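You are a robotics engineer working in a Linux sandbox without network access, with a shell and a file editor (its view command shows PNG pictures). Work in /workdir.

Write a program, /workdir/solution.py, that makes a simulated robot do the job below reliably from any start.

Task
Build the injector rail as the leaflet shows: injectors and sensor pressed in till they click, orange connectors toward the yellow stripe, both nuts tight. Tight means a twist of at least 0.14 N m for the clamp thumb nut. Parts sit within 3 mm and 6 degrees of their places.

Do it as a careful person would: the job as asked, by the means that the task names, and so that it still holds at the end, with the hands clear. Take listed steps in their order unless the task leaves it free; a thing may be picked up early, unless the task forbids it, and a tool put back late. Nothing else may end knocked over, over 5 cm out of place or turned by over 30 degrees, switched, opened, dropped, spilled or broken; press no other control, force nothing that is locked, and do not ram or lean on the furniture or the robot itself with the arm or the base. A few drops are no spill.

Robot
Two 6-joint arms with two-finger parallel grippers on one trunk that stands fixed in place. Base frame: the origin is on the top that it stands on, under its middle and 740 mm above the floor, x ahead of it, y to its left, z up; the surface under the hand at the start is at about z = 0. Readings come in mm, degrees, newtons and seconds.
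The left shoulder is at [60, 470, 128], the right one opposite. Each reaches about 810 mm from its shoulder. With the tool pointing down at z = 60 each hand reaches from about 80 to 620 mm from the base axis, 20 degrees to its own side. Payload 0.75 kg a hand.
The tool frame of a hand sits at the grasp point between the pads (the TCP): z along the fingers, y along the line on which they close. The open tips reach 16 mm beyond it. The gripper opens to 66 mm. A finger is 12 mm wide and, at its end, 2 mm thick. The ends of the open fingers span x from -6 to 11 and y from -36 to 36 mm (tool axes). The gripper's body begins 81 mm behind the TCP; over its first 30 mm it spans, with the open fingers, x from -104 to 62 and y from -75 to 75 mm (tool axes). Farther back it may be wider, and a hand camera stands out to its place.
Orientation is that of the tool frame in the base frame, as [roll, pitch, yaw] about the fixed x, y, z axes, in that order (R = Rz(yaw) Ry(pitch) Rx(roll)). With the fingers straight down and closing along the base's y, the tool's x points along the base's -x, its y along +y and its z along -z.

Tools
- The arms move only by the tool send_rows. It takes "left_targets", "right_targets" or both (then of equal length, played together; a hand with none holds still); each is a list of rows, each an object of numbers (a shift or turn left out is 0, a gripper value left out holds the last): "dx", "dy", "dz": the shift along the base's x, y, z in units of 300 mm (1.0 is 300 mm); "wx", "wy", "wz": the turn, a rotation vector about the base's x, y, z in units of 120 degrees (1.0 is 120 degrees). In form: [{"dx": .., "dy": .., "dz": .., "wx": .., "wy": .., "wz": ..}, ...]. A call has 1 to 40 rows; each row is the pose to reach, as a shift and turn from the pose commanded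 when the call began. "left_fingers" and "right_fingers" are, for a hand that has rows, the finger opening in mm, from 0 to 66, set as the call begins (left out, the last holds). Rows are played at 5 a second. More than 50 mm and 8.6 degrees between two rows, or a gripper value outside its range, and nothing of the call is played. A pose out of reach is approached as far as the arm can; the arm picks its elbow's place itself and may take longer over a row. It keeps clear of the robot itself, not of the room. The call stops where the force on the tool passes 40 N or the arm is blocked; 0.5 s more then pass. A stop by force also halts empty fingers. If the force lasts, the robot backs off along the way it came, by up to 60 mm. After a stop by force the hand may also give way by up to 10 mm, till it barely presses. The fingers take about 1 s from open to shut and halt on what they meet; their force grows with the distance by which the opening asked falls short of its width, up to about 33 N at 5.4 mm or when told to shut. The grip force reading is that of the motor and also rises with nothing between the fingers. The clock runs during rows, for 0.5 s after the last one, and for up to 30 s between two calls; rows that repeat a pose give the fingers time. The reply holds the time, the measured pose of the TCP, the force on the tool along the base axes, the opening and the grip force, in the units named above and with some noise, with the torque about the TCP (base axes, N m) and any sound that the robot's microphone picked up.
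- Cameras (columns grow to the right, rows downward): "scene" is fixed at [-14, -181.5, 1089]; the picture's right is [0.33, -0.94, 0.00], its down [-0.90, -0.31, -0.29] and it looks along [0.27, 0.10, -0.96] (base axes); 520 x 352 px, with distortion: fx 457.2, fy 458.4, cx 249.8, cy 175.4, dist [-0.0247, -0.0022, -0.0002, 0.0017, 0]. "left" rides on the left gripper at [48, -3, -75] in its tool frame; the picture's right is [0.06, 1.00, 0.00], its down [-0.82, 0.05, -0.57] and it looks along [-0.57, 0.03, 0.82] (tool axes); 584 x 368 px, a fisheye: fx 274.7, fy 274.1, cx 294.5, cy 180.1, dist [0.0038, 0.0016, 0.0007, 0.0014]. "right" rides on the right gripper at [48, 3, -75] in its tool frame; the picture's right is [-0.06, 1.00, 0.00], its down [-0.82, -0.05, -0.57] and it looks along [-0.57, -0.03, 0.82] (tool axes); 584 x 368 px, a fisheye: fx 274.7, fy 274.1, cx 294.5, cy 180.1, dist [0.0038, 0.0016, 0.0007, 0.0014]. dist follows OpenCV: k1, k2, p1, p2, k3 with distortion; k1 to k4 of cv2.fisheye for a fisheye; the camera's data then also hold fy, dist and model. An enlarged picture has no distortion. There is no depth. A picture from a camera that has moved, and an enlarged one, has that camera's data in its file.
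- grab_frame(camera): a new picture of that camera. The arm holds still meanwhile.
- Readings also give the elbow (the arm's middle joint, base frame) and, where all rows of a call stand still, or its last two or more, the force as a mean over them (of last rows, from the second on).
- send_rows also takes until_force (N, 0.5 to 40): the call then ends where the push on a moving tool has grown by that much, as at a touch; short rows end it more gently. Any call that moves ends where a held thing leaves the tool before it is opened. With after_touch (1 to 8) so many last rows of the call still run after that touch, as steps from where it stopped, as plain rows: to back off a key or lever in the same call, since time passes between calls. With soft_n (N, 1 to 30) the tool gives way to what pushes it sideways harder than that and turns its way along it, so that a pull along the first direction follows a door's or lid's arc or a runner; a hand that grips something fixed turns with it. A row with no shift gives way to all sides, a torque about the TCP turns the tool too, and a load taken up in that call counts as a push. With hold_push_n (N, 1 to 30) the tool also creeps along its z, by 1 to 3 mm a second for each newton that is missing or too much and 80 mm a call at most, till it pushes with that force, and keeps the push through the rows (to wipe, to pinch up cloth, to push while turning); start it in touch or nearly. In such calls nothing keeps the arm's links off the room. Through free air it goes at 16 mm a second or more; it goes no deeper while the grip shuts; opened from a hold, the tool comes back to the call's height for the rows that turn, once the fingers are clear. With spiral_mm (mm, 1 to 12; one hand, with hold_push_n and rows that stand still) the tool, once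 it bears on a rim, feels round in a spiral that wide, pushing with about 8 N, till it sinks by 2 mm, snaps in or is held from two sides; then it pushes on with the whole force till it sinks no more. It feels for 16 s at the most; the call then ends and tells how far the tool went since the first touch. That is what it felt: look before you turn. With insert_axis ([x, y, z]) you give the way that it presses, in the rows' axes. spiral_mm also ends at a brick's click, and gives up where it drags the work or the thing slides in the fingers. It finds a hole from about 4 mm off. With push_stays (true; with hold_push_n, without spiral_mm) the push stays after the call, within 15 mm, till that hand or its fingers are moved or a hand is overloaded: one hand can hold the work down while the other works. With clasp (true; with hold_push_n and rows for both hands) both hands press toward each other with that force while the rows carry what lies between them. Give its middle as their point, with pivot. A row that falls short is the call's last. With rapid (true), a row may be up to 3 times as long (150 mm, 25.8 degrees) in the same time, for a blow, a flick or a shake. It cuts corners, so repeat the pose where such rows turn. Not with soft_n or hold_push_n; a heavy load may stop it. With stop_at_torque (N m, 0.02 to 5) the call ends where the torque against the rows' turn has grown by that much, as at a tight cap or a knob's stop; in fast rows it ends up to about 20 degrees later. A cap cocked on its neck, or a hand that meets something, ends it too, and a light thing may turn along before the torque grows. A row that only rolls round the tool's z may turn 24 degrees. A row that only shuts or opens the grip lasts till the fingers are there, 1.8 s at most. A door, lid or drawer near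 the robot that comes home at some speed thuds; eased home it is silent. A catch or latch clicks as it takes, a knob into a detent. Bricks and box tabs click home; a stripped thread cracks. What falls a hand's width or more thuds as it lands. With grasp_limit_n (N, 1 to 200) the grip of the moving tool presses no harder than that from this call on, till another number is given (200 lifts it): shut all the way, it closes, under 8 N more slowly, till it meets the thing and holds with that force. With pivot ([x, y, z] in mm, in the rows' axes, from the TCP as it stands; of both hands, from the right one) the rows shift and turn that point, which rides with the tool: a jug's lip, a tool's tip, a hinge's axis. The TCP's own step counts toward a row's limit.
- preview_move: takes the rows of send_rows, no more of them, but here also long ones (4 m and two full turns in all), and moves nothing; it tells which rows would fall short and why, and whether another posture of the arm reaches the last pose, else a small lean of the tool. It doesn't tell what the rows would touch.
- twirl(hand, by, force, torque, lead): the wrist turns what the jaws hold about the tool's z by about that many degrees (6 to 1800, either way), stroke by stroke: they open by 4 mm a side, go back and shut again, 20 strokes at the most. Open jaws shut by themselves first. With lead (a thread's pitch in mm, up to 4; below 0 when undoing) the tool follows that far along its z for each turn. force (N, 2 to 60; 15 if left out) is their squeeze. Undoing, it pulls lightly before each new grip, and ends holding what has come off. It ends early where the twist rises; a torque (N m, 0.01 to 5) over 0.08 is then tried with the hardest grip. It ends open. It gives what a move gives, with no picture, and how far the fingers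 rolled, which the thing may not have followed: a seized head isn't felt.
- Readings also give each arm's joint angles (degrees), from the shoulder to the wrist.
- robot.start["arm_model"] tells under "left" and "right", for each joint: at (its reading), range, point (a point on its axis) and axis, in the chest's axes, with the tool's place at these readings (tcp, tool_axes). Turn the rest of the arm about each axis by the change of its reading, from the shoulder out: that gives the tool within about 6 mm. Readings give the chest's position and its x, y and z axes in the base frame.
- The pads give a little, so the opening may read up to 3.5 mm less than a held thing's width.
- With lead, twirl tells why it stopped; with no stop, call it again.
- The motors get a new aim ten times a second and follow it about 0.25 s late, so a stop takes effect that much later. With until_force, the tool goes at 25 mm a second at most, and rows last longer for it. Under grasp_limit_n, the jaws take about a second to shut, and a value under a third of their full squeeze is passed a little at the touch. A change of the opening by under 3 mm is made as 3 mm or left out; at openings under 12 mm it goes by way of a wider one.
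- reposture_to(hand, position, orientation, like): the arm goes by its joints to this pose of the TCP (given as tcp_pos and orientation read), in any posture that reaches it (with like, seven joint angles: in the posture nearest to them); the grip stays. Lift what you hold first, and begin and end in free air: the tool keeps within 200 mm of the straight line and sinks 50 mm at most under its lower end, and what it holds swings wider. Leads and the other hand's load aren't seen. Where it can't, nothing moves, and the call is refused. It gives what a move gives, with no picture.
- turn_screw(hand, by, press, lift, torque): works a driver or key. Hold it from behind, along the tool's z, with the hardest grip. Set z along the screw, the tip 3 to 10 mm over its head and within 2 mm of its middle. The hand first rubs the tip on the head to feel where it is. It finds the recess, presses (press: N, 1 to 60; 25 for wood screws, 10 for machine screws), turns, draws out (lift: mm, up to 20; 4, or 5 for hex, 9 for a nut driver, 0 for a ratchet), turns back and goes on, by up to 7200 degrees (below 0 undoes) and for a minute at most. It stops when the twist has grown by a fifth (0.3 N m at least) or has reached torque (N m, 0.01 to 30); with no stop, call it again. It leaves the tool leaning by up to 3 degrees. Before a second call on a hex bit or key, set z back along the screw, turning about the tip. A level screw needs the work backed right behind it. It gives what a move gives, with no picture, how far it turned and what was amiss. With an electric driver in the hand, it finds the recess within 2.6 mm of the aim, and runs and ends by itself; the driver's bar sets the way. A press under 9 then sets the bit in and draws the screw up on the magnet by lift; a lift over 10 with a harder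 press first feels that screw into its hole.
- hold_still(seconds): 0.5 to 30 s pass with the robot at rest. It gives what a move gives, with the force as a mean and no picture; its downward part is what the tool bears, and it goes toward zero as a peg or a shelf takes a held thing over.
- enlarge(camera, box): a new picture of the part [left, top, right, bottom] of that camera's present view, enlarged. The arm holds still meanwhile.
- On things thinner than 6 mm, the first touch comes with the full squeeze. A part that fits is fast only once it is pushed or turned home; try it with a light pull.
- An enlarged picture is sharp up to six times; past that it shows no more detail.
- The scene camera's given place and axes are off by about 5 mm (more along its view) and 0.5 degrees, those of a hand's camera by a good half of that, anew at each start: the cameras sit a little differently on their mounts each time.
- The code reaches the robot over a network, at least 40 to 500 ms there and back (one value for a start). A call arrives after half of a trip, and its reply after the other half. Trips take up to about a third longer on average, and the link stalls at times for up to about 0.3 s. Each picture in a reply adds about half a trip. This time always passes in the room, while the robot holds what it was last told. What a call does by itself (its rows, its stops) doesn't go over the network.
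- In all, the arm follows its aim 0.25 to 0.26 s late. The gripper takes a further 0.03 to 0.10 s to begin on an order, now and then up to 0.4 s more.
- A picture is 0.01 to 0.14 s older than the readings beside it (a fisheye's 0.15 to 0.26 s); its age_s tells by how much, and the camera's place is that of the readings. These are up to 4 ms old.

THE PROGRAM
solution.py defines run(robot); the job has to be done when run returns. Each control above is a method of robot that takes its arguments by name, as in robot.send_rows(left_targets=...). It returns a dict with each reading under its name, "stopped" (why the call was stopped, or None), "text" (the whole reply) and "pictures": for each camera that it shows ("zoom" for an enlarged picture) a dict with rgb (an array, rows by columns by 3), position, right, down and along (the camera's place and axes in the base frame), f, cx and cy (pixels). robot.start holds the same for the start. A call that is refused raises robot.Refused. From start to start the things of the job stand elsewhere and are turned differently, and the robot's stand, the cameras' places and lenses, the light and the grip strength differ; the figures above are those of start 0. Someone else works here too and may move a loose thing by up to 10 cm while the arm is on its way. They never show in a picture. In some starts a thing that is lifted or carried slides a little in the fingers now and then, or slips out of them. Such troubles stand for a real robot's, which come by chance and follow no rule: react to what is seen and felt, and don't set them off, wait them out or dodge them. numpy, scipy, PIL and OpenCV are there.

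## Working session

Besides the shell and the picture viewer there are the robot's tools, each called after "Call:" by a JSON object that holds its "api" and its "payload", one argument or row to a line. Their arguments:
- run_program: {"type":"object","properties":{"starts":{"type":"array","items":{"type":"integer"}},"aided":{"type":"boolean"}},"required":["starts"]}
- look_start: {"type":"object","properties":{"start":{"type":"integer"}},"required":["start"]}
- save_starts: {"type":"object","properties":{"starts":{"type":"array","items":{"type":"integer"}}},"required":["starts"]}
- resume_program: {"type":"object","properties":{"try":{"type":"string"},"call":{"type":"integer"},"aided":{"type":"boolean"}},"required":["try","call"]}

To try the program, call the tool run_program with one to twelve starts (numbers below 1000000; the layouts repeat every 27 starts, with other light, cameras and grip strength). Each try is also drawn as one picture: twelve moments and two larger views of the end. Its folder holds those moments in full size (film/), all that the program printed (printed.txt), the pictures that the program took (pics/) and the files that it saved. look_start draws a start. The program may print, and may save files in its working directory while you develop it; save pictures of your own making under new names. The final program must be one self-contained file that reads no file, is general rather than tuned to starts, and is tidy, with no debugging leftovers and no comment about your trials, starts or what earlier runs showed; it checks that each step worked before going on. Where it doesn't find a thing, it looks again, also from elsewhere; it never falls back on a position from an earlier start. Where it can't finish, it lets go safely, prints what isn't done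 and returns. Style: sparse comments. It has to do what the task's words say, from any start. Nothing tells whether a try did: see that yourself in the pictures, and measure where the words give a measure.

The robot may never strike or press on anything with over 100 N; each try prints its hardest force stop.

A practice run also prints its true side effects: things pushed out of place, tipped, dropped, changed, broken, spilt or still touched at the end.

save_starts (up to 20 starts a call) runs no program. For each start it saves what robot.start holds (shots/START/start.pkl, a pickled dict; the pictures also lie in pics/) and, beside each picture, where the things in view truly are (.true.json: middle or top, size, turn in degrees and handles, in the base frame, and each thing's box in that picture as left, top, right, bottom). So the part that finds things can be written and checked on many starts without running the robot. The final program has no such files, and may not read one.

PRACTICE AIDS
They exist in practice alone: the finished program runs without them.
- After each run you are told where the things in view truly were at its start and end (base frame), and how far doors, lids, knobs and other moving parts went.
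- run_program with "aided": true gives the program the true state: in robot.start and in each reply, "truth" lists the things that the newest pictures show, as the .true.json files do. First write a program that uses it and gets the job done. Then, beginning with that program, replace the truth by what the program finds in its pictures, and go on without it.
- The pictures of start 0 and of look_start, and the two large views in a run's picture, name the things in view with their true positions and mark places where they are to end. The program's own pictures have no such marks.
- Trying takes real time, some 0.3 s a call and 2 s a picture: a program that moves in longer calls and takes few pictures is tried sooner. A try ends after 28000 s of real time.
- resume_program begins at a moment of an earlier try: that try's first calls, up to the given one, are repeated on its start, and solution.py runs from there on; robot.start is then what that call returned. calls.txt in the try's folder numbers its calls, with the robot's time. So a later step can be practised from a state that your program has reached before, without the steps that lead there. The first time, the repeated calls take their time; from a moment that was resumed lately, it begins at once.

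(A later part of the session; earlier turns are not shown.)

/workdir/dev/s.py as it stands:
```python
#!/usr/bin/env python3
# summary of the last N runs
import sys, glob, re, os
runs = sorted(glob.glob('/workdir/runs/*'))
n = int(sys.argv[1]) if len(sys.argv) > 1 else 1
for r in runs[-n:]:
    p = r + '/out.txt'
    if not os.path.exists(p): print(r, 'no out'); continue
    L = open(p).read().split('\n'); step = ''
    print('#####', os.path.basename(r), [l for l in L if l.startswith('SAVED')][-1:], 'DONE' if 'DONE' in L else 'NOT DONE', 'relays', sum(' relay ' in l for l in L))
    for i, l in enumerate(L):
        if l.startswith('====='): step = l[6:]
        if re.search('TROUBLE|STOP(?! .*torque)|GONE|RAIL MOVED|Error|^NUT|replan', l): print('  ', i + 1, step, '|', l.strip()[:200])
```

View /workdir/view/a.png

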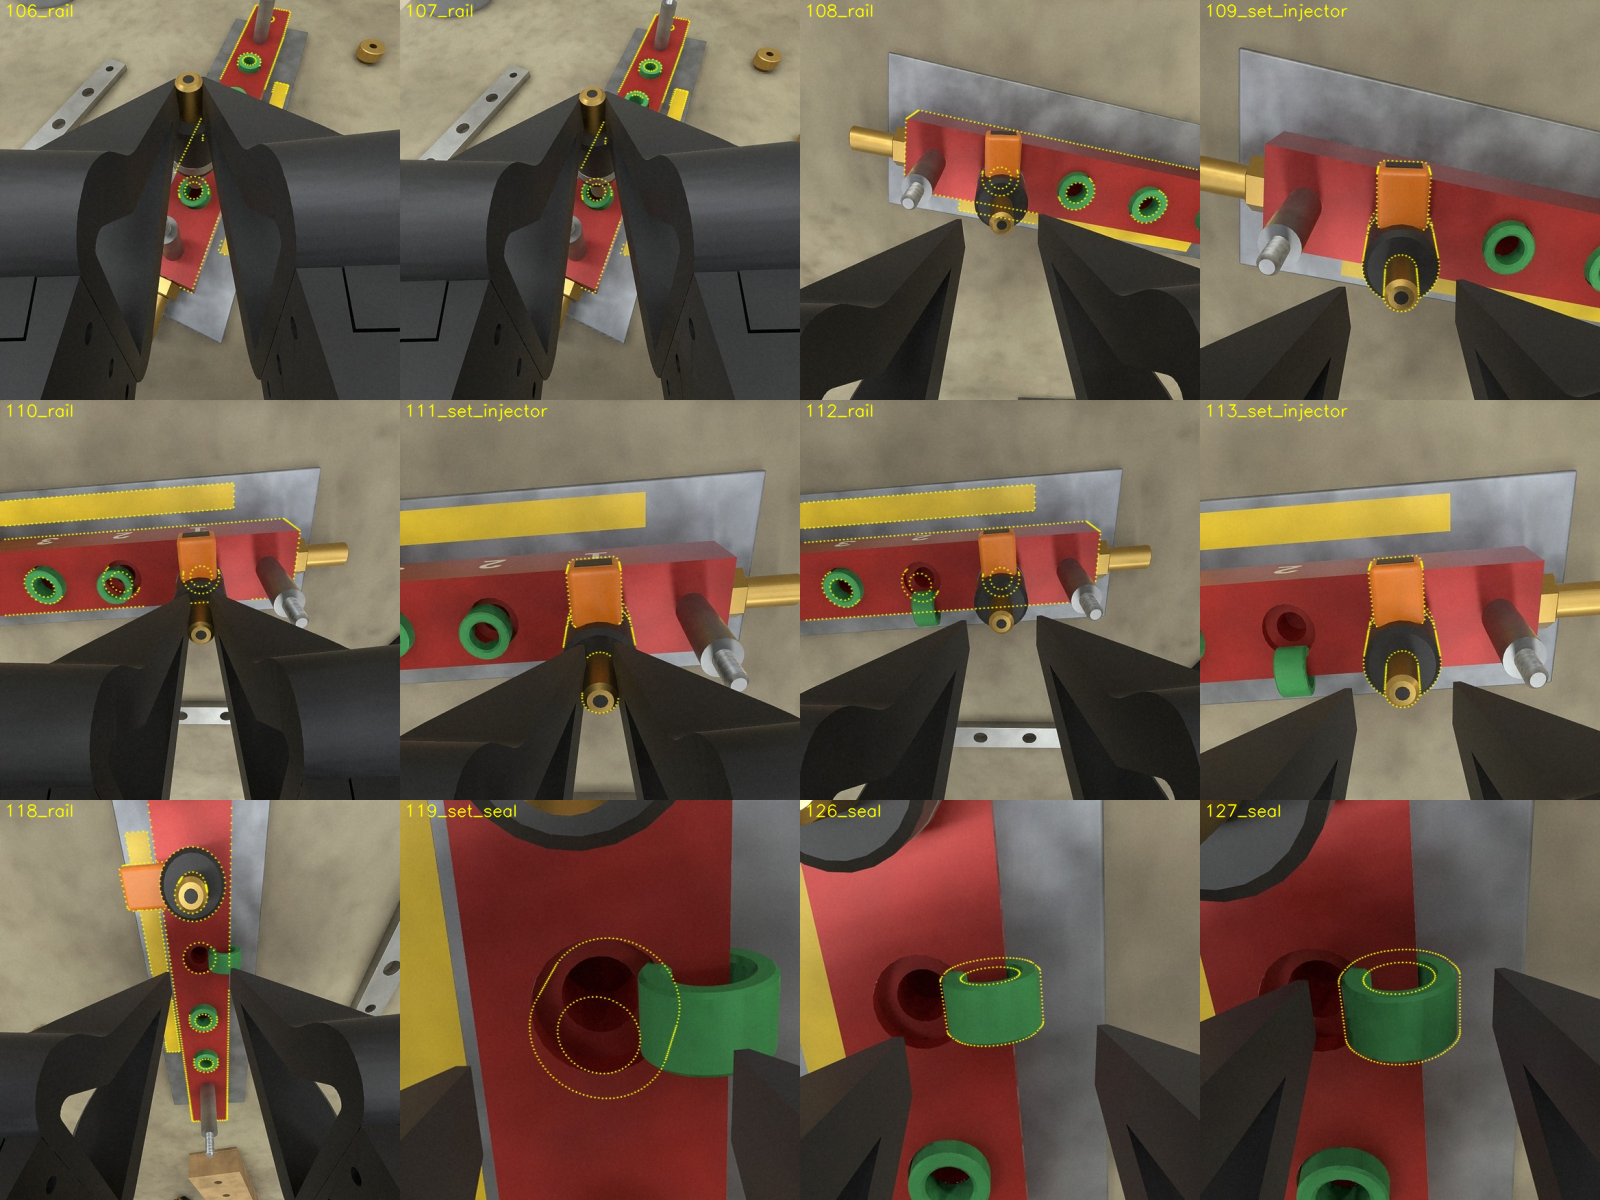

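```bash
cd /workdir/dev; python3 seals.py 057 | cut -c1-200; ls /workdir/view /workdir/dev
```

```text
12 58 dirr 0 z ['0.45'] g 0.48 14.0 4.5 .83/.92(0.2 -0.3) .94/.00(-0.7 0.9) low 1.8/-2.1 -0.5/1.9 | off 0.1 dz -1.2 tilt 1 T 0)
12 85 dirr 0 z ['0.59'] g 0.69 13.8 3.7 .83/.93(0.7 -0.8) .95/.98(-0.6 0.6) low 1.9/0.2 1.8/7.6 | off 0.2 dz 2.6 tilt 10 T 19)
12 112 dirr 0 z ['0.08'] g 0.71 13.8 4.1 .83/.93(0.4 -0.9) .95/.00(-0.4 0.4) low 0.1/-0.7 | off 0.5 dz -1.2 tilt 1 T 0)
12 137 rell 0 z ['-1.87'] g 0.13 14.0 3.4 .86/.95(0.6 -0.8) low | laid
12 153 dirr 0 z ['0.24'] g 0.14 13.8 4.3 .85/.95(1.0 -0.6) .98/.00(-0.6 0.7) low 0.0/2.6 | off 0.3 dz -0.8 tilt 1 T 0)
12 368 dirr 24 z [] g 0.83 13.8 3.8 .97/.97(0.5 0.1) .98/.98(-0.1 0.3) low 0.1/0.3 | off 0.5 dz -0.6 tilt 9 T 0)
14 62 dirr 11 z ['0.14'] g 0.67 14.0 4.6 .67/.69(-0.4 0.4) .81/.91(-0.7 1.2) low 0.4/-1.1 | off 0.5 dz 0.0 tilt 1 T 0)
14 90 rell 0 z ['0.54'] g 0.36 13.3 5.4 .81/.94(-0.2 0.3) low | laid
14 107 dirr 0 z ['0.41'] g -0.02 13.6 4.3 .85/.98(-0.1 -0.1) .90/.90(-0.5 0.5) low 3.3/2.1 3.3/4.3 | off 0.8 dz 0.5 tilt 14 T 14)
14 136 dirr 11 z [] g 0.95 13.6 4.3 .76/.96(-0.9 1.0) .93/.96(-0.1 0.1) low 1.2/-1. -0.4/1.1 | off 0.7 dz -1.1 tilt 1 T 0)
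14 160 rell 0 z ['0.84'] g -0.45 15.0 2.2 .82/.91(-0.1 -0.0) low | laid
14 174 dirr 0 z ['0.41'] g 0.86 13.6 3.3 .84/.95(1.2 -1.3) .95/.00(-0.5 0.7) low 0.2/-2.4 | off 1.2 dz -0.8 tilt 1 T 0)
14 199 dirl 11 z ['0.58'] g 0.29 14.0 5.3 .70/.71(-0.1 0.4) .80/.80(-0.6 1.1) low 3.0/-2.2 2.6/1.6 2.5/2.7 | off 0.5 dz -0.8 tilt 2 T 0)
16 73 dirl 0 z ['-0.21'] g 0.03 13.6 3.1 .84/.94(0.4 -1.2) .90/.00(-0.5 0.8) low 1.2/0.3 0.3/3.9 | off 0.4 dz -1.0 tilt 1 T 0)
16 100 dirl 11 z ['-0.12'] g 0.75 13.9 4.9 .63/.70(-0.7 1.0) .85/.99(-0.8 1.4) low 2.2/1.3 1.4/3.4 | off 0.3 dz 1.4 tilt 0 T 0)
16 129 rell 0 z ['0.84'] g 0. 14.2 4.0 .86/.94(0.3 0.1) low | laid
16 142 dirr 0 z ['0.35'] g 0.66 14.8 2.9 .85/.95(1.0 -0.3) .89/.96(-0.7 0.9) low 0.7/-0.6 | off 0.3 dz -1.0 tilt 1 T 0)
16 168 rell 24 z ['0.26'] g -0.54 15.1 2.9 .76/.83(-0.7 1.0) low | laid
16 183 dirr 0 z ['0.22'] g -0.03 13.9 4.7 .64/.93(0.7 0.2) .90/.94(-0.8 1.0) low 0.6/-1.1 | off 0.8 dz -0.7 tilt 2 T 0)
18 74 dirr 0 z ['0.06'] g 2.63 13.9 4.9 .83/.89(0.7 -0.9) .99/.00(-0.1 0.1) low 0.3/-1.7 | off 0.7 dz -1.4 tilt 1 T 0)
18 100 dirr 11 z ['-0.01'] g -0.46 14.3 2.4 .79/.80(0.2 -0.2) .98/.00(-0.3 0.4) low 0.5/-2. | off 0.8 dz -0.6 tilt 2 T 0)
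18 128 rell 0 z ['0.2'] g 0.42 14.0 5.1 .78/.84(0.1 0.1) low | laid
18 142 dirr 0 z ['-0.04'] g 1.61 14.0 4.0 .85/.95(0.1 -0.2) .92/.00(-0.5 0.4) low 0.0/-1.7 | off 0.9 dz -1.2 tilt 1 T 0)
18 167 rell 0 z ['-0.29'] g 0.08 14.0 4.6 .85/.98(0.4 0.1) low | laid
18 181 dirr 0 z ['-0.24'] g 1.14 14.1 3.8 .81/.90(-0.2 -0.3) .93/.89(-0.6 0.6) low 2.1/-0.9 0.3/5.9 | off 0.8 dz 0.5 tilt 17 T 16)
18 208 dirr 11 z [] g 0.09 13.7 3.5 .99/.99(0.7 -0.1) .98/.98(0.0 0.1) low 0.6/-1.2 | off 0.4 dz -1.3 tilt 1 T 0)
21 65 dirr 0 z ['-0.56'] g -0.25 13.7 2.4 .79/.79(0.2 -0.4) .99/.99(-0.1 0.1) low 1.1/-0.1 -0.0/5.8 | off 0.3 dz -1.2 tilt 1 T 0)
21 90 dirr 0 z ['0.32'] g 0.34 13.7 3.9 .76/.87(0.2 0.2) .86/.95(-0.7 0.5) low -0.2/-2.2 | off 0.3 dz -1.0 tilt 1 T 0)
21 115 dirl 0 z ['-0.79'] g 0.06 14.4 2.3 .83/.83(-0.6 -0.2) .00/.00(-0.0 -0.2) low 0.0/-1.2 | off 0.5 dz -0.9 tilt 1 T 0)
21 145 dirl 11 z ['0.23'] g -0.41 15.2 1.8 .69/.76(-0.7 1.3) .92/.95(-0.5 0.8) low 1.4/0.3 -1.0/1.9 | off 0.3 dz 0.1 tilt 7 T 0)
23 70 dirl 0 z ['-1.91'] g 0.01 13.5 4.4 .80/.95(-0.1 -0.1) .86/.92(-0.7 0.8) low 1.1/-1. -0.5/4.9 | off 1.0 dz -1.4 tilt 0 T 0)
23 100 dirl 0 z ['0.11'] g -0.49 13.7 3.9 .85/.96(0.4 -0.5) .91/.99(-0.7 0.9) low 1.1/-1.4 0.6/3.8 | off 0.1 dz -1.5 tilt 1 T 0)
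23 130 dirl 0 z ['-0.52'] g 0.38 14.1 2.3 .84/.95(-0.3 -1.0) .95/.00(-0.4 0.4) low 0.3/-0.7 | off 0.6 dz -1.1 tilt 0 T 0)
23 159 dirl 11 z ['-0.37'] g -0.03 14.1 3.7 .63/.69(-0.4 0.8) .89/.97(-0.7 1.2) low 1.7/1.3 -0.0/3.4 | off 0.7 dz 0.4 tilt 17 T 16)
25 61 dirl 0 z ['-0.19'] g 0.74 14.0 3.1 .78/.86(1.3 -2.5) .95/.99(-0.3 0.4) low 0.4/-1.3 | off 0.9 dz -1.5 tilt 1 T 0)
25 88 dirr 0 z ['-0.12'] g 0.69 14.4 4.5 .71/.89(-0.8 0.3) .80/.85(-0.7 0.6) low -0.0/0.6 | off 0.2 dz -0.8 tilt 1 T 0)
25 114 rell 0 z ['0.72'] g -0.22 14.0 5.2 .67/.70(0.4 -0.6) low | laid
25 129 dirr 0 z ['-0.06'] g low | mmanded pose is now the measured one')
25 141 dirr 0 z ['0.05'] g 0.92 14.0 4.8 .68/.73(0.6 0.7) .91/.92(-0.2 0.5) low 3.4/-0.7 1.1/4.3 | off 0.4 dz -1.1 tilt 1 T 0)
25 167 rell 0 z ['0.08'] g 0.55 15.2 3.0 .75/.84(0.4 -0.5) low | laid
25 182 dirr 0 z ['-0.1'] g -0.22 14.0 3.9 .76/.85(0.5 -0.5) .86/.99(-0.6 0.6) low 0.2/-1.5 | off 1.2 dz -1.1 tilt 1 T 0)
25 311 dirr 0 z ['-0.13'] g 0.77 14.0 4.9 .75/.88(1.2 -0.1) .70/.78(-0.5 0.5) low 0.8/-1.8 | off 0.3 dz -1.2 tilt 1 T 0)
26 68 dirr 0 z ['-0.72'] g 0.61 13.2 6.2 .86/.96(0.8 -0.3) .81/.98(-0.7 0.7) low 1.1/-1.7 0.8/2.2 | off 0.5 dz -1.4 tilt 1 T 0)
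26 95 dirr 11 z ['0.11'] g 0.29 14.0 3.2 .79/.80(-0.1 -0.6) .99/.99(-0.1 0.1) low 0.1/-2.1 | off 1.4 dz -1.1 tilt 1 T 0)
26 125 rell 0 z ['0.21'] g -0.51 13.8 5.1 .85/.97(0.0 0.1) low | laid
26 140 dirr 0 z ['-0.9'] g 0.31 13.8 3.3 .85/.95(0.9 -1.2) .91/.00(-0.5 0.8) low 1.2/-1.6 0.1/1.3 | off 1.1 dz -0.9 tilt 1 T 0)
26 167 rell 0 z ['-0.55'] g -0.24 14.0 4.9 .86/.97(-0.0 -0.2) low | laid
26 180 dirr 0 z ['-0.75'] g low | mmanded pose is now the measured one')
26 192 dirr 0 z ['-0.76'] g 0.06 14.0 5.5 .79/.85(0.0 0.1) .93/.93(-0.4 0.8) low 0.4/-3.4 | off 0.5 dz -1.0 tilt 1 T 0)
t4 63 dirl 0 z ['-0.11'] g 0.59 14.3 2.0 .86/.95(0.3 -1.2) .96/.00(-0.4 0.5) low 1.3/-0.9 0.5/1.5 | off 0.4 dz -0.9 tilt 1 T 0)
t4 90 dirl 0 z ['-0.08'] g low | mmanded pose is now the measured one')
t4 103 dirl 0 z ['-0.01'] g 0.37 14.0 3.3 .85/.92(0.8 -0.2) .98/.00(-0.2 0.3) low 0.9/-0.4 | off 1.0 dz -1.3 tilt 1 T 0)
t4 130 dirl 0 z ['-0.17'] g 0.29 14.3 3.7 .67/.85(0.1 0.3) .82/.89(-0.8 0.9) low 2.1/-1.6 0.6/2.4 | off 0.9 dz -1.1 tilt 1 T 0)
t4 159 dirl 0 z ['-0.33'] g 0.19 13.7 4.2 .84/.96(0.8 -0.4) .97/.97(-0.2 0.5) low 1.7/-2.1 0.2/5. | off 0.7 dz -1.4 tilt 1 T 0)
t5 70 dirr 0 z ['-0.14'] g 0.9 14.2 4.1 .69/.73(-0.1 0.6) .89/.93(-0.6 1.1) low 2.9/-0.1 0.0/4.1 | off 0.2 dz -1.3 tilt 1 T 0)
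t5 97 rell 0 z ['-0.11'] g 0.76 14.1 4.1 .76/.92(0.8 0.2) low | laid
t5 110 dirr 0 z ['-0.51'] g 0.23 14.2 4.3 .81/.93(-0.7 0.2) .88/.99(-0.8 0.8) low 0.8/0.2 | off 0.8 dz 0.7 tilt 17 T 17)
t5 136 rell 0 z ['0.09'] g 0.39 13.6 3.3 .84/.94(0.4 -0.8) low | laid
t5 148 dirr 0 z ['-0.55'] g -0.48 13.8 3.2 .84/.95(0.4 -0.8) .95/.00(-0.5 0.7) low 0.8/-2.2 | off 0.3 dz -1.2 tilt 1 T 0)
t5 175 rell 0 z ['0.02'] g -0.07 13.4 4.2 .83/.93(1.3 -1.5) low | laid
t5 188 dirr 0 z ['-0.47'] g -0.33 13.4 3.1 .78/.89(0.3 -0.8) .95/.00(-0.4 0.5) low 1.7/-1.9 1.0/6.1 | off 0.6 dz -0.8 tilt 1 T 0)
t5 214 dirr 11 z [] g -0.46 13.4 3.4 .98/.99(-0.0 0.0) .96/.96(0.1 -0.2) low 1.0/-2.4 | off 0.7 dz 0.4 tilt 9 T 0)
t6 83 dirr 0 z ['0.07'] g 0.43 13.9 3.6 .85/.96(0.8 -1.4) .98/.00(-0.5 0.7) low 0.9/3. | off 0.8 dz 1.7 tilt 9 T 16)
t6 112 dirr 0 z ['0.17'] g 0.82 14.4 4.3 .67/.87(-0.3 0.2) .88/.89(-0.1 0.2) low 1.6/1.1 0.3/3.8 | off 0.3 dz -1.1 tilt 1 T 0)
t6 139 dirr 0 z ['0.19'] g -0.91 14.2 4.2 .85/.98(-0.1 -0.3) .83/.96(-0.7 1.0) low 0.2/0.3 | off 0.4 dz -1.2 tilt 1 T 0)
t6 165 dirr 0 z ['-0.18'] g 0.28 14.2 4.5 .86/.95(0.7 -0.3) .91/.94(-0.8 0.9) low 0.7/-2.1 | off 0.4 dz -1.2 tilt 1 T 0)
t6 250 relr 0 z ['-2.34'] g -0.85 16.8 13.0 low | uble('the seal is not in the fingers')
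t6 271 relr 0 z ['-2.18'] g -1.32 17.0 14.1 low | uble('the seal is not in the fingers')
t6 288 relr 0 z ['-2.19'] g -0.5 17.0 6.8 low | mmanded pose is now the measured one')
t6 309 relr 0 z ['-4.68'] g 0.34 16.8 15.2 low | mmanded pose is now the measured one')
t6 331 relr 0 z ['-2.28'] g low | mmanded pose is now the measured one')
t6 343 relr 0 z ['0.'] g -0.63 17.0 9.3 low | mmanded pose is now the measured one')
t6 363 relr 0 z ['-4.62'] g low | mmanded pose is now the measured one')
t6 380 relr 8 z ['0.11'] g -0.02 17.0 6.3 low | mmanded pose is now the measured one')
t6 399 relr 0 z ['-1.91'] g low | mmanded pose is now the measured one')
t6 411 relr 0 z ['-0.'] g 0.34 16.8 4.9 low | mmanded pose is now the measured one')
t7 63 dirl 0 z ['0.01'] g -0.07 14.2 3.2 .84/.96(1.1 -0.8) .95/.00(-0.5 0.7) low 0.3/-1.6 | off 1.1 dz -1.1 tilt 1 T 0)
t7 89 dirl 0 z ['-0.03'] g 0.57 13.9 4.2 .87/.96(0.6 -0.9) .90/.00(-0.6 0.7) low 0.1/-1.4 | off 0.4 dz -1.1 tilt 1 T 0)
t7 115 dirl 0 z ['-0.28'] g -0.03 13.9 3.7 .85/.96(0.7 -0.5) .91/.99(-0.5 0.7) low 2.1/0.9 -0.5/2.3 | off 1.0 dz -1.5 tilt 1 T 0)
t7 142 dirl 11 z ['-0.13'] g 0.14 14.2 4.2 .80/.82(-0.6 0.9) .00/.00(-0.5 0.8) low 1.6/-3.1 -0.6/1.1 | off 0.3 dz -1.3 tilt 1 T 0)
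/workdir/dev:
__pycache__
build.sh
c1.py
d1.py
devkit.py
ed.py
ex.py
fingpics.pkl
fits.pkl
h1.py
kin.py
lay.py
lib.py
m1.py
p.sh
raw.py
s.py
seals.py
sh.py
shape.py
sheet.py
show.py
t1.py
t10.py
t11.py
t12.py
t13.py
t14.py
t15.py
t2.py
t20.py
t21.py
t22.py
t23.py
t24.py
t25.py
t3.py
t4.py
t5.py
t6.py
t7.py
t8.py
t9.py
top.py
top2.py
vis.py
x0.py
x1.py
x10.py
x11.py
x2.py
x3.py
x4.py
x5.py
x6.py
x7.py
x8.py
x9.py
zs.py

/workdir/view:
a.png
b.png
sheet0.png
sheet1.png
sheet2.png
```

```bash
cd /workdir; sed -n 296,395p runs/057_start12/out.txt | cut -c1-190 | grep -v "^     "; echo; sed -n 159,200p runs/057_start23/out.txt | cut -c1-190 | grep -v "^     "
```

```text
===== injector 2
  #127 injector 0.89 179 [ 1.21 -1.5   0.45  2.06  2.19 -4.94] brass 0.9 orange 1.0 black 0.8
FOUND injector [495.13 239.61  10.76] [ 0.9  -0.43 -0.05]
SAVED step06 815.2 cpu 72
  #128 whole rail 0.78 409 [-0.39 -0.46 -0.52 -0.43 -0.08  0.08] green 0.5 black 0.4 brass 0.9 lit green 0.6 lit 1.0 red 1.0 yellow 1.0 orange 0.8
===== injector 2
  #129 set seal 0.94 58 [ 0.77 -0.66 -0.05 -0.01  0.    0.  ] green 1.0 lit green 0.9
  #130 set seal 0.96 57 [ 0.44  0.04 -0.02  0.01 -0.   -0.  ] green 1.0 lit green 0.9
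plan injector relay left 6.4 [495.13 239.61  10.76] [-34.73  43.72  62.13  14.71  78.92 168.82] [ 0.07  0.25 -0.96] -> [384.   -17.91  11.  ] [-60.02  37.15  73.95  -8.41  56.27 -54.62] [-0.
  #131 injector 0.90 166 [ 2.13 -4.   -2.43 -1.68 -2.12 -0.06] brass 0.8 orange 1.0 black 0.9
  LEVEL left injector -6.050470179774329 seen -2.0 [497.36 235.55   7.79]
  #132 injector 0.88 181 [-3.32  3.52 -1.63 -0.36  1.23  0.19] brass 0.8 orange 0.9 black 0.9
  t868 at [ 0.35 -0.35  0.21 -0.06 -0.39  0.1 ] F [-2.5  1.4 -1.5] open 27.0 0.1 
  t870 gripped [ 0.46 -0.25  0.61  0.03 -0.44  0.1 ] F [-1.3  0.6  0.4] open 7.6 25.7 
  #133 hold 0.94 57 [ 0.62 -0.8   1.55 -0.58 -1.21 -0.31] brass 0.9 black 1.0
  t891 laid [-1.89  0.38 -5.61  0.34  0.49  0.17] F [ 1.4 -1.6 -1.5] open 7.6 25.5 
plan injector direct left 0.0 [345.   -25.     9.75] [ -78.13   40.74   78.57   52.39   61.26 -104.26] [ 0.71 -0.   -0.71] -> [ 147.82 -116.8    40.53] [ -69.52   32.06   74.27  -46.61   54.
  #134 injector 0.94 180 [-4.49  0.21 -1.72 -0.95  0.71  0.52] brass 1.0 orange 1.0 black 0.9
  LEVEL left injector -1.5814402914968682 seen -2.0 [340.51 -24.72   7.92]
  #135 injector 0.90 173 [ 3.42 -0.48 -2.02  0.08 -0.04  0.2 ] brass 1.0 orange 1.0 black 0.8
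  t920 at [-0.4  -0.31  0.6  -0.22  0.02 -0.13] F [ 0.1  0.2 -1.2] open 26.7 0.0 
  t922 gripped [-0.2  -0.81  0.89 -0.57  0.01  0.02] F [-0.3 -1.4  0.4] open 7.8 26.9 
  #136 hold 0.92 55 [ 0.16  0.16  0.31 -0.01 -0.01  0.04] brass 1.0 orange 0.8 black 0.9
  #137 rail 0.82 118 [ 0.67  0.53  0.2  -0.05 -0.09 -0.07] green 0.0 black 0.9 brass 1.0 lit green 0.3 lit 1.0 red 1.0
  #138 hold 0.77 108 [ 0.72  1.07 -4.62 -8.78  6.17  0.01] brass 0.6 orange 0.6 black 1.0
  #139 rail 0.70 169 [-0.11 -0.27  0.2  -0.03  0.08 -0.1 ] green 0.2 black 0.2 lit green 0.4 lit 1.0 red 1.0 yellow 1.0
  t938 align [-7.66 -8.73  5.12 -8.29  6.28  0.05] F [ 0.   2.6 -2.6] open 7.8 26.9 
  #140 rail 0.80 176 [ 0.27  0.66  0.75 -0.09  0.18 -0.  ] green 0.6 black 0.5 lit green 0.4 lit 1.0 red 1.0 yellow 0.9
  t947 align [-0.04 -0.35 -1.27  0.18 -0.07 -0.2 ] F [ 2.6 -7.1 -0.1] open 7.8 27.3 
  t951 lower 0.3  F [-1.   1.1 -1.2] open 7.8 27.7 
  t951 dipped [-1.19  0.44 -5.67  0.45  0.15 -0.26] F [-1.   1.1 -1.2] open 7.8 27.7 
  t953 down [ -3.54  -5.84 -13.49  -1.21   0.58   0.13] F [-0.7 -0.1  2.1] open 7.8 20.2 
STOOD ([142.0, -77.0, 53.0], -92.0, 0)
  #141 rail 0.69 282 [ 0.26  0.16  0.78 -0.03 -0.11  0.  ] green 0.1 black 0.5 lit green 0.3 red 1.0 yellow 0.9 orange 1.0
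  #142 set injector 0.11 210 [ -2.26  -1.75   8.25   0.46   0.04 -28.28] brass 0.0 orange 0.2 black 0.1
TROUBLE Missing('the injector is not where it was put')
  #143 whole rail 0.81 407 [ 0.23 -0.66 -0.07 -0.43  0.08  0.06] green 0.8 black 0.7 brass 0.8 lit green 0.4 lit 1.0 red 0.8 yellow 1.0 orange 1.0
  #144 set injector 0.26 194 [ -5.03  -2.63  -0.04   0.5   -0.3  -94.32] brass 0.0 orange 0.1 black 0.6
  #145 set injector 0.20 186 [-2.9   2.63 -0.04 -0.21 -0.67 67.33] brass 0.1 orange 0.1 black 0.3
===== injector 2
  #147 injector 0.99 185 [-0.64  0.43  0.14  0.46  0.5   6.48] brass 1.0 orange 1.0 black 1.0
FOUND injector [  66.79 -129.46    9.99] [-0.02 -1.   -0.01]
SAVED step06 989.4 cpu 96
  #148 whole rail 0.82 407 [ 0.14 -0.03 -0.25 -0.35  0.06 -0.02] green 0.7 black 0.8 brass 0.8 lit green 0.4 lit 1.0 red 0.9 yellow 1.0 orange 0.9
===== injector 2
  #149 set seal 0.58 57 [ 0.08  0.03  0.   -0.01 -0.01  0.  ] green 0.8 lit green 0.4
  #150 set seal 0.96 54 [ 0.2  -0.91  0.02 -0.01  0.01  0.  ] green 1.0 lit green 0.9
  SEAL IN DOUBT
  #151 rail 0.85 335 [ 0.41 -0.22  0.43  0.14 -0.13 -0.12] green 0.6 black 1.0 brass 0.9 lit green 0.7 lit 0.5 red 1.0 yellow 1.0 orange 0.8
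  #152 set seal 1.00 172 [  0.72   0.32   1.71 -18.85  15.85  -3.67] green 1.0 lit green 1.0
SEAL [  0.53   0.07   1.44 -15.58 -19.08  -3.65] ([148.0, -118.0, 37.0], -63.0, 25)
TROUBLE Trouble('the seal does not sit in its port')
  #153 whole rail 0.78 379 [-0.63  0.65  0.75 -0.07 -0.15  0.08] green 0.4 black 0.4 brass 0.9 lit green 0.6 lit 0.8 red 1.0 yellow 1.0 orange 0.9
===== seal 1
plan seal direct right 12.5 [ 148.12 -117.36   36.47] [  75.99    9.82  112.74   -1.13   58.59 -153.71] [-0.01 -0.01 -1.  ] -> [ 148.06 -116.83   34.03] [ 65.73   0.77 128.94  27.45  37.38 1
  #154 rail 0.69 343 [ 0.72 -0.43  0.73  0.46 -0.4  -0.15] green 0.0 black 0.5 brass 0.8 lit green 0.0 lit 0.5 red 1.0 yellow 1.0 orange 0.8
  #155 set seal 0.99 165 [-0.32 -0.33 -0.26  1.54 -1.54 -0.  ] green 1.0 lit green 1.0
  #156 rail 0.67 356 [ 0.32  0.18  0.64  0.26 -0.38 -0.1 ] green 0.0 black 0.6 brass 0.8 lit green 0.0 lit 0.6 red 0.9 yellow 1.0 orange 0.5
  #157 set seal 0.96 173 [ 0.02  0.08 -0.09 -3.11 -1.39 -0.  ] green 1.0 lit green 0.9
  t1049 at [ 0.86 -0.19  0.32  0.19  0.07  0.22] F [-1.2 -1.5 -1.8] open 28.9 0.0 
  t1052 gripped [0.35 0.02 0.83 0.18 0.22 0.22] F [ 0.  -5.  -1.3] open 13.8 3.8 
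  #158 hold 0.97 129 [ 0.55  0.17 -0.07 -0.   -0.   -0.  ] green 1.0 lit green 0.9
  #159 rail 0.85 280 [-0.24  0.53 -0.17 -0.01 -0.12 -0.04] green 0.8 black 0.6 brass 1.0 lit green 0.4 red 1.0 yellow 1.0 orange 1.0
  #160 hold 0.98 128 [ 0.05  0.02 -0.18  0.   -0.    0.02] green 1.0 lit green 1.0
  #161 rail 0.85 267 [-0.04  0.31  0.29  0.05 -0.15 -0.04] green 0.6 black 0.6 brass 1.0 lit green 0.8 red 1.0 yellow 1.0 orange 0.9
  t1070 align [-0.52 -0.55 10.9  -0.69  0.65  0.17] F [ 1.4  1.5 -1.4] open 13.8 4.2 
  #162 rail 0.87 250 [-0.12  0.07  0.27  0.02 -0.1  -0.1 ] green 0.7 black 0.6 brass 1.0 lit green 1.0 red 1.0 yellow 1.0 orange 0.8
  t1078 align [ 0.43 -0.31  0.6  -0.07  0.45  0.23] F [-2.1 -4.  -1.4] open 13.8 3.5 
  t1081 lower 0.1  F [0.3 0.4 0.3] open 13.8 4.0 
  t1081 down [ 0.43 -0.77 -4.39 -0.49  0.81  0.31] F [0.3 0.4 0.3] open 13.8 4.0 
  #163 rail 0.77 334 [ 0.12 -0.31  0.33 -0.02 -0.16 -0.03] green 0.6 black 0.6 brass 0.9 lit green 0.4 lit 0.5 red 1.0 yellow 1.0 orange 0.8
  #164 set seal 0.97 153 [ 0.08 -0.77 -0.59  7.41 -4.56  0.09] green 1.0 lit green 0.9
SEAL [ 0.47  0.26 -0.57  4.47  7.47  0.07] ([148.0, -118.0, 35.0], 1.0, 0)
SAVED step06 1085.6 cpu 112
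  #165 whole rail 0.81 391 [-0.19 -0.65  0.11 -0.46 -0.17 -0.03] green 0.5 black 0.5 brass 0.9 lit green 0.5 lit 1.0 red 1.0 yellow 1.0 orange 0.9
===== injector 2
  #166 set seal 0.87 59 [ 0.25 -0.7  -0.03  0.01 -0.   -0.  ] green 1.0 lit green 0.7
  #167 set seal 0.80 61 [ 0.71 -0.48 -0.01  0.01  0.01 -0.  ] green 0.9 lit green 0.7
plan injector direct right 3.3 [  67.46 -130.26    9.99] [ 99.38  -2.84 142.42 -41.06  28.49  40.02] [ 0.25  0.34 -0.91] -> [ 148.27 -117.47   40.5 ] [ 43.13   6.48 136.33  82.32  69.26  38.

plan seal direct left 4.6 [148.73 337.06   5.5 ] [-64.97 -13.04 148.88   8.18  55.66  28.73] [ 0.02  0.21 -0.98] -> [170.71  23.45  34.  ] [-70.25  28.12  83.32 -11.35  73.75 -64.58] [-0.21 
  #76 seal 0.99 148 [ 0.17 -1.7  -0.37 -0.03  0.15 -0.  ] green 1.0 lit green 1.0
  LEVEL left seal -0.4166150574233001 seen -0.4 [148.9  335.36   5.13]
  #77 seal 0.99 180 [-0.13 -0.17 -0.3   0.21  0.04 -0.  ] green 1.0 lit green 1.0
  t340 at [ 0.1   0.38 -0.02 -0.43 -0.09  0.2 ] F [ 2.2 -3.7 -0.4] open 28.9 0.1 
  t342 gripped [ 0.2   0.48 -0.03 -0.31 -0.01 -0.18] F [ 0.3 -1.3 -0.1] open 14.1 3.7 
  #78 hold 0.63 143 [ 0.05 -0.1  -0.32 -0.01  0.   -0.  ] green 0.8 lit green 0.4
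  #79 rail 1.00 130 [-1.61  1.08  0.73 -0.01  0.07 -0.15] green 1.0 red 1.0 yellow 1.0 lit 1.0
  #80 hold 0.97 149 [ 0.45  0.21 -1.32 -0.   -0.06  0.02] green 0.9 lit green 1.0
  #81 rail 0.94 138 [ 0.17 -0.34  1.19 -0.13  0.06  0.04] red 1.0 yellow 1.0 lit 0.8
  t356 align [-0.97  1.34  6.65  0.88  0.16 -0.08] F [-0.1  0.7 -1.3] open 14.1 3.3 
  #82 rail 0.95 138 [ 0.04  0.35  1.22 -0.1   0.09 -0.1 ] red 1.0 yellow 1.0 lit 0.8
  t359 align [ 0.14 -0.11  0.34  0.07  0.22 -0.14] F [-2.1  7.1 -2.2] open 14.1 3.3 
  t362 lower 1.7  F [ 1.8 -3.8  1.3] open 14.1 3.9 
  t364 lower -0.0  F [-1.2  5.7  3.4] open 14.1 3.7 heard: thud, thud
  t364 down [ 0.65  0.87 -4.5   0.65  0.33 -0.15] F [-1.2  5.7  3.4] open 14.1 3.7 heard: thud, thud
  #83 rail 0.77 186 [ 0.    0.38  1.3  -0.02  0.06 -0.02] green 0.0 yellow 1.0 lit 0.7 lit green 0.3 red 1.0
  #84 set seal 1.00 148 [ 1.8  -0.47 -0.13  6.32 15.66  0.01] green 1.0 lit green 1.0
SEAL [ -0.53   0.45   0.42 -14.74  -8.24   0.02] ([170.0, 25.0, 37.0], -48.0, 16)
TROUBLE Trouble('the seal does not sit in its port')
  #85 whole rail 0.83 325 [ 0.8   0.81 -0.16 -0.27  0.62 -0.07] green 0.5 yellow 1.0 lit 0.8 lit green 0.7 red 1.0
===== seal 1
TROUBLE Trouble('there is no way to carry the seal')
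  #86 whole rail 0.84 326 [-0.12  0.63 -0.31 -0.11  0.65 -0.  ] green 0.4 yellow 1.0 lit 0.8 lit green 0.7 red 1.0
  #87 set seal 0.85 62 [ 1.57 -0.22  1.64 17.   13.78 -0.02] green 0.8 lit green 1.0
ADOPTED seal 60
===== seal 1
  #88 rail 0.67 223 [ 0.39 -1.1   1.07 -0.03  0.06 -0.11] green 0.0 yellow 1.0 lit 0.4 lit green 0.4 red 1.0
  #89 set seal 1.00 142 [ 1.43 -1.21  0.25  6.58 14.95 -0.01] green 1.0 lit green 1.0
SEAL [  0.21   0.74   0.24 -14.48  -7.55   0.01] ([170.0, 25.0, 37.0], -48.0, 16)
TROUBLE Trouble('the seal does not sit in its port')
  #90 whole rail 0.84 333 [ 0.38 -0.02 -0.05 -0.15  0.5   0.2 ] green 0.5 yellow 1.0 lit 0.8 lit green 0.6 red 1.0
===== seal 1
TROUBLE Trouble('there is no way to carry the seal')
```

```bash
cd /workdir; sed -n 252,312p runs/057_start25/out.txt | cut -c1-190 | grep -v "^     "; grep -c "IN DOUBT" runs/05*/out.txt | grep -v ":0"; grep -l "seal is not where" runs/0[45]*/out.txt
```

```text
SAVED step05 620.0 cpu 50
  #110 whole rail 0.80 377 [-0.85 -0.41 -0.44 -0.48  0.07  0.13] green 0.6 brass 0.9 black 0.4 red 1.0 orange 0.9 lit green 0.5 yellow 1.0 lit 1.0
===== injector 3
  #111 set seal 0.96 52 [ 0.72 -0.75 -0.06 -0.01 -0.02  0.  ] lit green 0.9 green 1.0
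  #112 set seal 0.93 58 [ 0.64 -0.78 -0.05 -0.01  0.   -0.  ] lit green 0.8 green 1.0
  #113 set seal 0.93 60 [-0.36 -0.68  0.   -0.01  0.01 -0.  ] lit green 0.8 green 1.0
plan injector direct right 1.7 [123.52   1.64  10.14] [ 82.61  16.24 112.46   2.38  31.7   -6.79] [ 0.03  0.33 -0.94] -> [303.74 -28.17  40.54] [ 83.43  43.42  70.97 -64.28  95.5  -64.08] [ 
  #114 injector 0.96 174 [-1.6   0.17 -2.34  1.04  1.28  0.15] brass 0.9 black 1.0 orange 1.0
  LEVEL right injector 0.3555303149122686 seen -2.0 [121.83   1.87   7.88]
  #115 injector 0.91 184 [-0.28  0.07 -1.98  0.18 -0.02  0.11] brass 1.0 black 0.8 orange 1.0
  t650 at [ 0.54 -0.43 -0.1  -0.15 -0.28 -0.05] F [ 0.  -3.3 -1.6] open 26.9 0.1 
  t653 gripped [ 0.75 -0.23  0.11 -0.16 -0.38 -0.09] F [ 0.2 -1.3  0.4] open 7.4 25.7 
  #116 hold 1.00 57 [-0.02  0.08 -0.03 -0.01 -0.    0.01] brass 1.0 black 1.0
  #117 rail 0.76 85 [ 0.07  0.12  0.04  0.    0.01 -0.  ] green 0.5 black 0.3 red 1.0 orange 0.8 lit green 0.5 yellow 1.0
  #118 hold 0.96 56 [-0.04 -0.02 -0.01 -0.01  0.    0.  ] brass 0.9 black 1.0
  #119 rail 0.91 72 [ 0.25 -0.69  0.04  0.    0.01  0.07] green 1.0 red 1.0 lit green 0.5 yellow 1.0 lit 1.0
  t665 align [-1.08 -2.02  7.99 -0.55  0.29 -0.55] F [ 0.5  6.7 -0.9] open 7.4 26.2 
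  #120 rail 0.96 78 [ 0.14 -0.2  -0.02 -0.    0.    0.03] green 1.0 red 1.0 lit green 0.8 yellow 1.0 lit 1.0
  t675 align [-0.11 -0.55 -0.28  0.07  0.11 -0.05] F [-0.5  3.9 -1. ] open 7.4 26.1 
  t678 lower 2.3  F [ 0.  -0.7 -1.2] open 7.4 26.5 
  t680 lower -0.2  F [0.  0.6 3. ] open 7.4 26.3 
  t680 dipped [ 0.59 -1.41 -6.17 -0.36 -0.11  0.01] F [0.  0.6 3. ] open 7.4 26.3 
  t682 down [  0.31  -0.74 -22.01   0.31  -0.19  -0.38] F [-0.6 -2.8 -0.7] open 7.4 25.6 
STOOD ([306.0, -21.0, 55.0], 145.0, 0)
  #121 rail 0.69 517 [-0.03  0.21  0.14 -0.05 -0.23 -0.03] green 0.2 brass 0.9 black 0.5 red 0.9 orange 0.7 lit green 0.3 yellow 1.0 lit 1.0
  #122 set injector 0.93 195 [ 0.1  -0.81 -1.32  0.03 -0.05 -4.32] brass 1.0 black 0.9 orange 0.9
   stands [-19.39  -0.24  12.97] [ 0. -0.  1.] 55.67564689520911
  t717 gripped [0.28 0.07 0.1  0.52 0.53 0.44] F [ 2.3  4.5 -0.1] open 7.4 33.0 
  #123 rail 0.57 420 [-0.17  0.56  0.02 -0.11  0.11  0.05] green 0.0 black 0.2 red 0.9 orange 0.6 lit green 0.1 yellow 1.0
  #124 set injector 0.85 130 [ 0.45 -0.31  0.55  0.61 -0.07 -0.54] brass 0.7 black 0.8 orange 1.0
   askew -0.5 ([296.0, -27.0, 56.0], -91.0, 1)
  t722 push 8 [-0.2  -0.1  -0.4  -0.15 -0.16  0.3 ] F [-0.9 -0.4  1.3] open 7.4 32.9 
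  t724 push 14 [-0.39 -0.1  -1.49 -0.34 -0.24  0.4 ] F [-1.1  0.3  7.6] open 7.4 33.1 
  t726 push 20 [-0.59  0.11 -1.69 -0.36 -0.46  0.5 ] F [ 0.5  4.9 17.4] open 7.4 33.0 
  t727 push 25 [-0.68  0.11 -1.68 -0.41 -0.59  0.5 ] F [-2.7 -4.2 17.5] open 7.4 32.4 
  t728 push 29 [-0.48  0.61 -2.78 -0.41 -0.59  0.6 ] F [-2.5 -4.7 17.2] open 7.4 32.7 heard: snap
  #125 rail 0.64 467 [ 0.14  0.61  0.08 -0.06  0.11 -0.01] green 0.0 brass 1.0 black 0.5 red 0.8 orange 0.9 lit green 0.2 yellow 1.0
  #126 set injector 0.92 199 [ 0.15 -0.22 -0.11  0.08 -0.11  0.5 ] brass 1.0 black 0.8 orange 1.0
PRESSED  snap [-19.91   0.25  12.2 ] [ 0. -0.  1.] -179.49713772859917 ([296.0, -27.0, 53.0], -90.0, 0) ([302.0, -60.0, 45.0], -91.0, 0)
SAVED step06 734.5 cpu 57
  #127 whole rail 0.76 412 [-0.23  0.02 -0.51 -0.46  0.1  -0.02] green 0.4 brass 0.8 black 0.4 red 1.0 orange 0.9 lit green 0.4 yellow 1.0 lit 1.0
===== injector 2
  #128 set seal 0.35 58 [ 0.87 -0.48 -0.02  0.01  0.01  0.  ] lit green 0.8 green 0.0
  #129 set seal 0.98 59 [-0.39 -0.67  0.   -0.02 -0.    0.  ] lit green 1.0 green 1.0
  SEAL IN DOUBT
  #130 rail 0.83 379 [ 0.34  0.29  0.31  0.06 -0.21  0.12] green 0.5 brass 0.9 black 1.0 red 1.0 orange 0.5 lit green 0.4 yellow 1.0 lit 0.8
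  #131 set seal 0.36 205 [ -1.94  -1.8    1.71  40.51 -26.25   0.89] lit green 0.9 green 0.0
TROUBLE Missing('the seal is not where it was put')
  #132 whole rail 0.84 380 [-0.36 -0.07 -0.1  -0.51 -0.   -0.09] green 0.6 brass 0.9 black 0.5 red 1.0 orange 0.9 lit green 0.5 yellow 1.0 lit 1.0
  #133 set seal 0.42 73 [  0.44  -0.65   1.8   18.87 -11.14  -0.02] lit green 1.0 green 0.0
===== seal 1
  #135 seal 1.00 76 [ 0.44  0.14  0.01  0.01  0.04 -0.  ] lit green 1.0 green 1.0
FOUND seal [ 244.23 -103.9     5.51] [ 0. -0.  1.]
plan seal direct right 1.7 [ 244.23 -103.9     5.51] [  63.69   20.06  104.15    0.65   55.46 -121.81] [-0.  0. -1.] -> [303.13 -68.31  34.04] [ 58.54  26.84  85.51   0.6   67.31 131.45] [ 0
  #136 seal 1.00 148 [-0.37  0.03 -0.13 -0.04 -0.15  0.  ] lit green 1.0 green 1.0
runs/057_start12/out.txt:1
runs/057_start25/out.txt:1
runs/057_start6/out.txt:1
runs/052_start10/out.txt
runs/052_start12/out.txt
runs/057_start25/out.txt
runs/057_start6/out.txt
```

```bash
cd /workdir/dev; python3 s.py 12 | cut -c1-150 | awk '/#####/{n=0} {n++; if(n<=9) print}'
```

```text
##### 057_start12 ['SAVED step12 2299.2 cpu 172'] DONE relays 4
   291 injector 2 | STOP stopped in row 6 (left hand): the held thing left the tool; the commanded pose is now the measured one [ 3.3 -1.9  0.6] [0.03
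   292 injector 2 | TROUBLE Stopped('the left arm was stopped: stopped in row 6 (left hand): the held thing left the tool; the commanded pose is now t
   348 injector 2 | TROUBLE Missing('the injector is not where it was put')
   365 injector 2 | TROUBLE Trouble('the seal does not sit in its port')
   637 nut 2 | NUT 5.631677112400523 [np.float64(0.265)] ([148.0, -5.0, 90.0], -19.0, 0) ([147.0, -111.0, 45.0], -90.0, 0)
   697 nut 1 | NUT 5.583555372064529 [np.float64(0.27499999999999997)] ([147.0, -194.0, 90.0], -12.0, 0) ([148.0, -113.0, 45.0], -91.0, 0)
##### 057_start14 ['SAVED step12 2052.6 cpu 124'] DONE relays 3
   133 seal 3 | TROUBLE Trouble('the seal does not sit in its port')
   564 nut 2 | NUT 5.536659999952866 [np.float64(0.335)] ([238.0, -227.0, 90.0], -56.0, 0) ([240.0, -120.0, 45.0], 89.0, 0)
   627 nut 1 | NUT 5.695984561619704 [np.float64(0.385)] ([237.0, -40.0, 90.0], -47.0, 0) ([237.0, -122.0, 45.0], 90.0, 0)
##### 057_start16 ['SAVED step12 1888.2 cpu 120'] DONE relays 4
   349 injector 1 | GONE
   567 nut 2 | NUT 5.491564415320855 [np.float64(0.305)] ([281.0, 45.0, 90.0], 85.0, 0) ([283.0, -62.0, 45.0], -89.0, 0)
   625 nut 1 | NUT 5.577790259766181 [np.float64(0.235)] ([283.0, -144.0, 90.0], 176.0, 0) ([282.0, -62.0, 45.0], -89.0, 0)
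##### 057_start18 ['SAVED step12 2213.0 cpu 136'] DONE relays 3
   205 seal 1 | TROUBLE Trouble('the seal does not sit in its port')
   290 injector 3 | GONE
   388 injector 1 | replan [-0.54  0.97 -1.95  0.3  -0.46 -0.16]
   570 nut 2 | NUT 5.520140341537118 [np.float64(0.255)] ([226.0, -131.0, 90.0], -76.0, 0) ([119.0, -132.0, 45.0], -179.0, 0)
   654 nut 1 | NUT 5.7328621754685365 [np.float64(0.27)] ([38.0, -133.0, 90.0], -8.0, 0) ([119.0, -132.0, 45.0], -179.0, 0)
##### 057_start21 ['SAVED step12 1714.9 cpu 129'] DONE relays 4
   272 injector 2 | replan [ 0.1   0.19 -1.65  0.83 -0.01 -0.2 ]
   532 nut 2 | NUT 5.5182718931978325 [np.float64(0.39)] ([296.0, -87.0, 90.0], 3.0, 0) ([294.0, 20.0, 45.0], 91.0, 0)
   612 nut 1 | NUT 5.517367618317761 [np.float64(0.27)] ([293.0, 102.0, 90.0], 65.0, 0) ([295.0, 20.0, 45.0], 91.0, 0)
##### 057_start23 ['SAVED step03 309.8 cpu 30'] NOT DONE relays 0
   186 seal 1 | TROUBLE Trouble('the seal does not sit in its port')
   189 seal 1 | TROUBLE Trouble('there is no way to carry the seal')
   197 seal 1 | TROUBLE Trouble('the seal does not sit in its port')
   200 seal 1 | TROUBLE Trouble('there is no way to carry the seal')
   208 seal 1 | TROUBLE Trouble('the seal does not sit in its port')
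   211 seal 1 | TROUBLE Trouble('there is no way to carry the seal')
   219 seal 1 | TROUBLE Trouble('the seal does not sit in its port')
   222 seal 1 | TROUBLE Trouble('there is no way to carry the seal')
##### 057_start25 ['SAVED step12 1992.1 cpu 115'] DONE relays 4
   137 seal 2 | STOP stopped in row 5 (right hand): the held thing left the tool; the commanded pose is now the measured one [-0.1  3.9  0.4] [-0.21, 
   138 seal 2 | TROUBLE Stopped('the right arm was stopped: stopped in row 5 (right hand): the held thing left the tool; the commanded pose is now the
   305 injector 2 | TROUBLE Missing('the seal is not where it was put')
   341 injector 2 | replan [-0.36 -2.4   0.05  0.06  1.5  -0.49]
   344 injector 2 | replan [ 0.58  0.48 -0.18  0.13  0.22  0.11]
   598 nut 2 | NUT 5.472967193282392 [np.float64(0.365)] ([299.0, 49.0, 90.0], 88.0, 0) ([299.0, -58.0, 45.0], -90.0, 0)
   676 nut 1 | NUT 5.533386820782295 [np.float64(0.315)] ([297.0, -142.0, 90.0], 178.0, 0) ([297.0, -60.0, 45.0], -91.0, 0)
##### 057_start26 ['SAVED step10 1426.0 cpu 121'] NOT DONE relays 31
   188 seal 1 | STOP stopped in row 2 (right hand): the held thing left the tool; the commanded pose is now the measured one [1.1 2.3 0.6] [0.01, 0.01
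   189 seal 1 | TROUBLE Stopped('the right arm was stopped: stopped in row 2 (right hand): the held thing left the tool; the commanded pose is now the
   283 injector 3 | TROUBLE Trouble('the injector sits badly in the fingers')
   410 injector 1 | STOP stopped in row 2 (left hand): the held thing left the tool; the commanded pose is now the measured one [-1.1  1.3 -0.2] [-0.0
   411 injector 1 | TROUBLE Stopped('the left arm was stopped: stopped in row 2 (left hand): the held thing left the tool; the commanded pose is now t
   568 nut 2 | STOP stopped in row 3 (right hand): the force on the tool passed its limit at 40 N (the readings are from after the stop); the commande
   569 nut 2 | TROUBLE Stopped('the right arm was stopped: stopped in row 3 (right hand): the force on the tool passed its limit at 40 N (the readings
   581 nut 2 | GONE
##### 057_start4 ['SAVED step12 1719.1 cpu 105'] DONE relays 3
   99 seal 3 | STOP stopped in row 3 (left hand): the held thing left the tool; the commanded pose is now the measured one [ 0.7 -1.2 -1. ] [0.21, 0.1
   100 seal 3 | TROUBLE Stopped('the left arm was stopped: stopped in row 3 (left hand): the held thing left the tool; the commanded pose is now the m
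   516 nut 2 | NUT 5.572823430353024 [np.float64(0.265)] ([160.0, 7.0, 90.0], -6.0, 0) ([260.0, 44.0, 45.0], 20.0, 0)
   523 nut 1 | GONE
   598 nut 1 | NUT 5.603586533067648 [np.float64(0.275)] ([334.0, 79.0, 90.0], -102.0, 0) ([259.0, 48.0, 45.0], 22.0, 0)
##### 057_start5 ['SAVED step12 1785.0 cpu 135'] DONE relays 4
   133 seal 3 | TROUBLE Trouble('the seal does not sit in its port')
   555 nut 2 | NUT 5.5181731683359985 [np.float64(0.32)] ([328.0, -54.0, 90.0], -93.0, 0) ([225.0, -79.0, 45.0], -166.0, 0)
   614 nut 1 | NUT 5.5760006842937555 [np.float64(0.29000000000000004)] ([146.0, -102.0, 90.0], 39.0, 0) ([224.0, -82.0, 45.0], -165.0, 0)
##### 057_start6 ['SAVED step05 541.3 cpu 41'] NOT DONE relays 11
   242 injector 3 | TROUBLE Missing('the seal is not where it was put')
   259 seal 1 | TROUBLE Trouble('the seal is not in the fingers')
   280 seal 1 | TROUBLE Trouble('the seal is not in the fingers')
   297 seal 1 | STOP stopped in row 3 (right hand): the held thing left the tool; the commanded pose is now the measured one [1.7 1.6 1.7] [-0.18, 0.1
   298 seal 1 | TROUBLE Stopped('the right arm was stopped: stopped in row 3 (right hand): the held thing left the tool; the commanded pose is now the
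   318 seal 1 | STOP stopped in row 1 (right hand): the held thing left the tool; the commanded pose is now the measured one [-0.5  0.   0.1] [0.09, -
   319 seal 1 | TROUBLE Stopped('the right arm was stopped: stopped in row 1 (right hand): the held thing left the tool; the commanded pose is now the
   339 seal 1 | STOP stopped in row 3 (right hand): the held thing left the tool; the commanded pose is now the measured one [ 0.   0.3 -0.2] [-0.08, 
##### 057_start7 ['SAVED step12 1486.8 cpu 83'] DONE relays 0
   275 injector 2 | replan [-1.7  -0.04 -1.64  0.72  0.41  0.02]
   482 nut 2 | NUT 5.497284910895619 [np.float64(0.29000000000000004)] ([269.0, 152.0, 90.0], 153.0, 0) ([258.0, 46.0, 45.0], -96.0, 0)
   540 nut 1 | NUT 5.587163583455913 [np.float64(0.265)] ([247.0, -37.0, 90.0], 118.0, 0) ([256.0, 44.0, 45.0], -96.0, 0)
```

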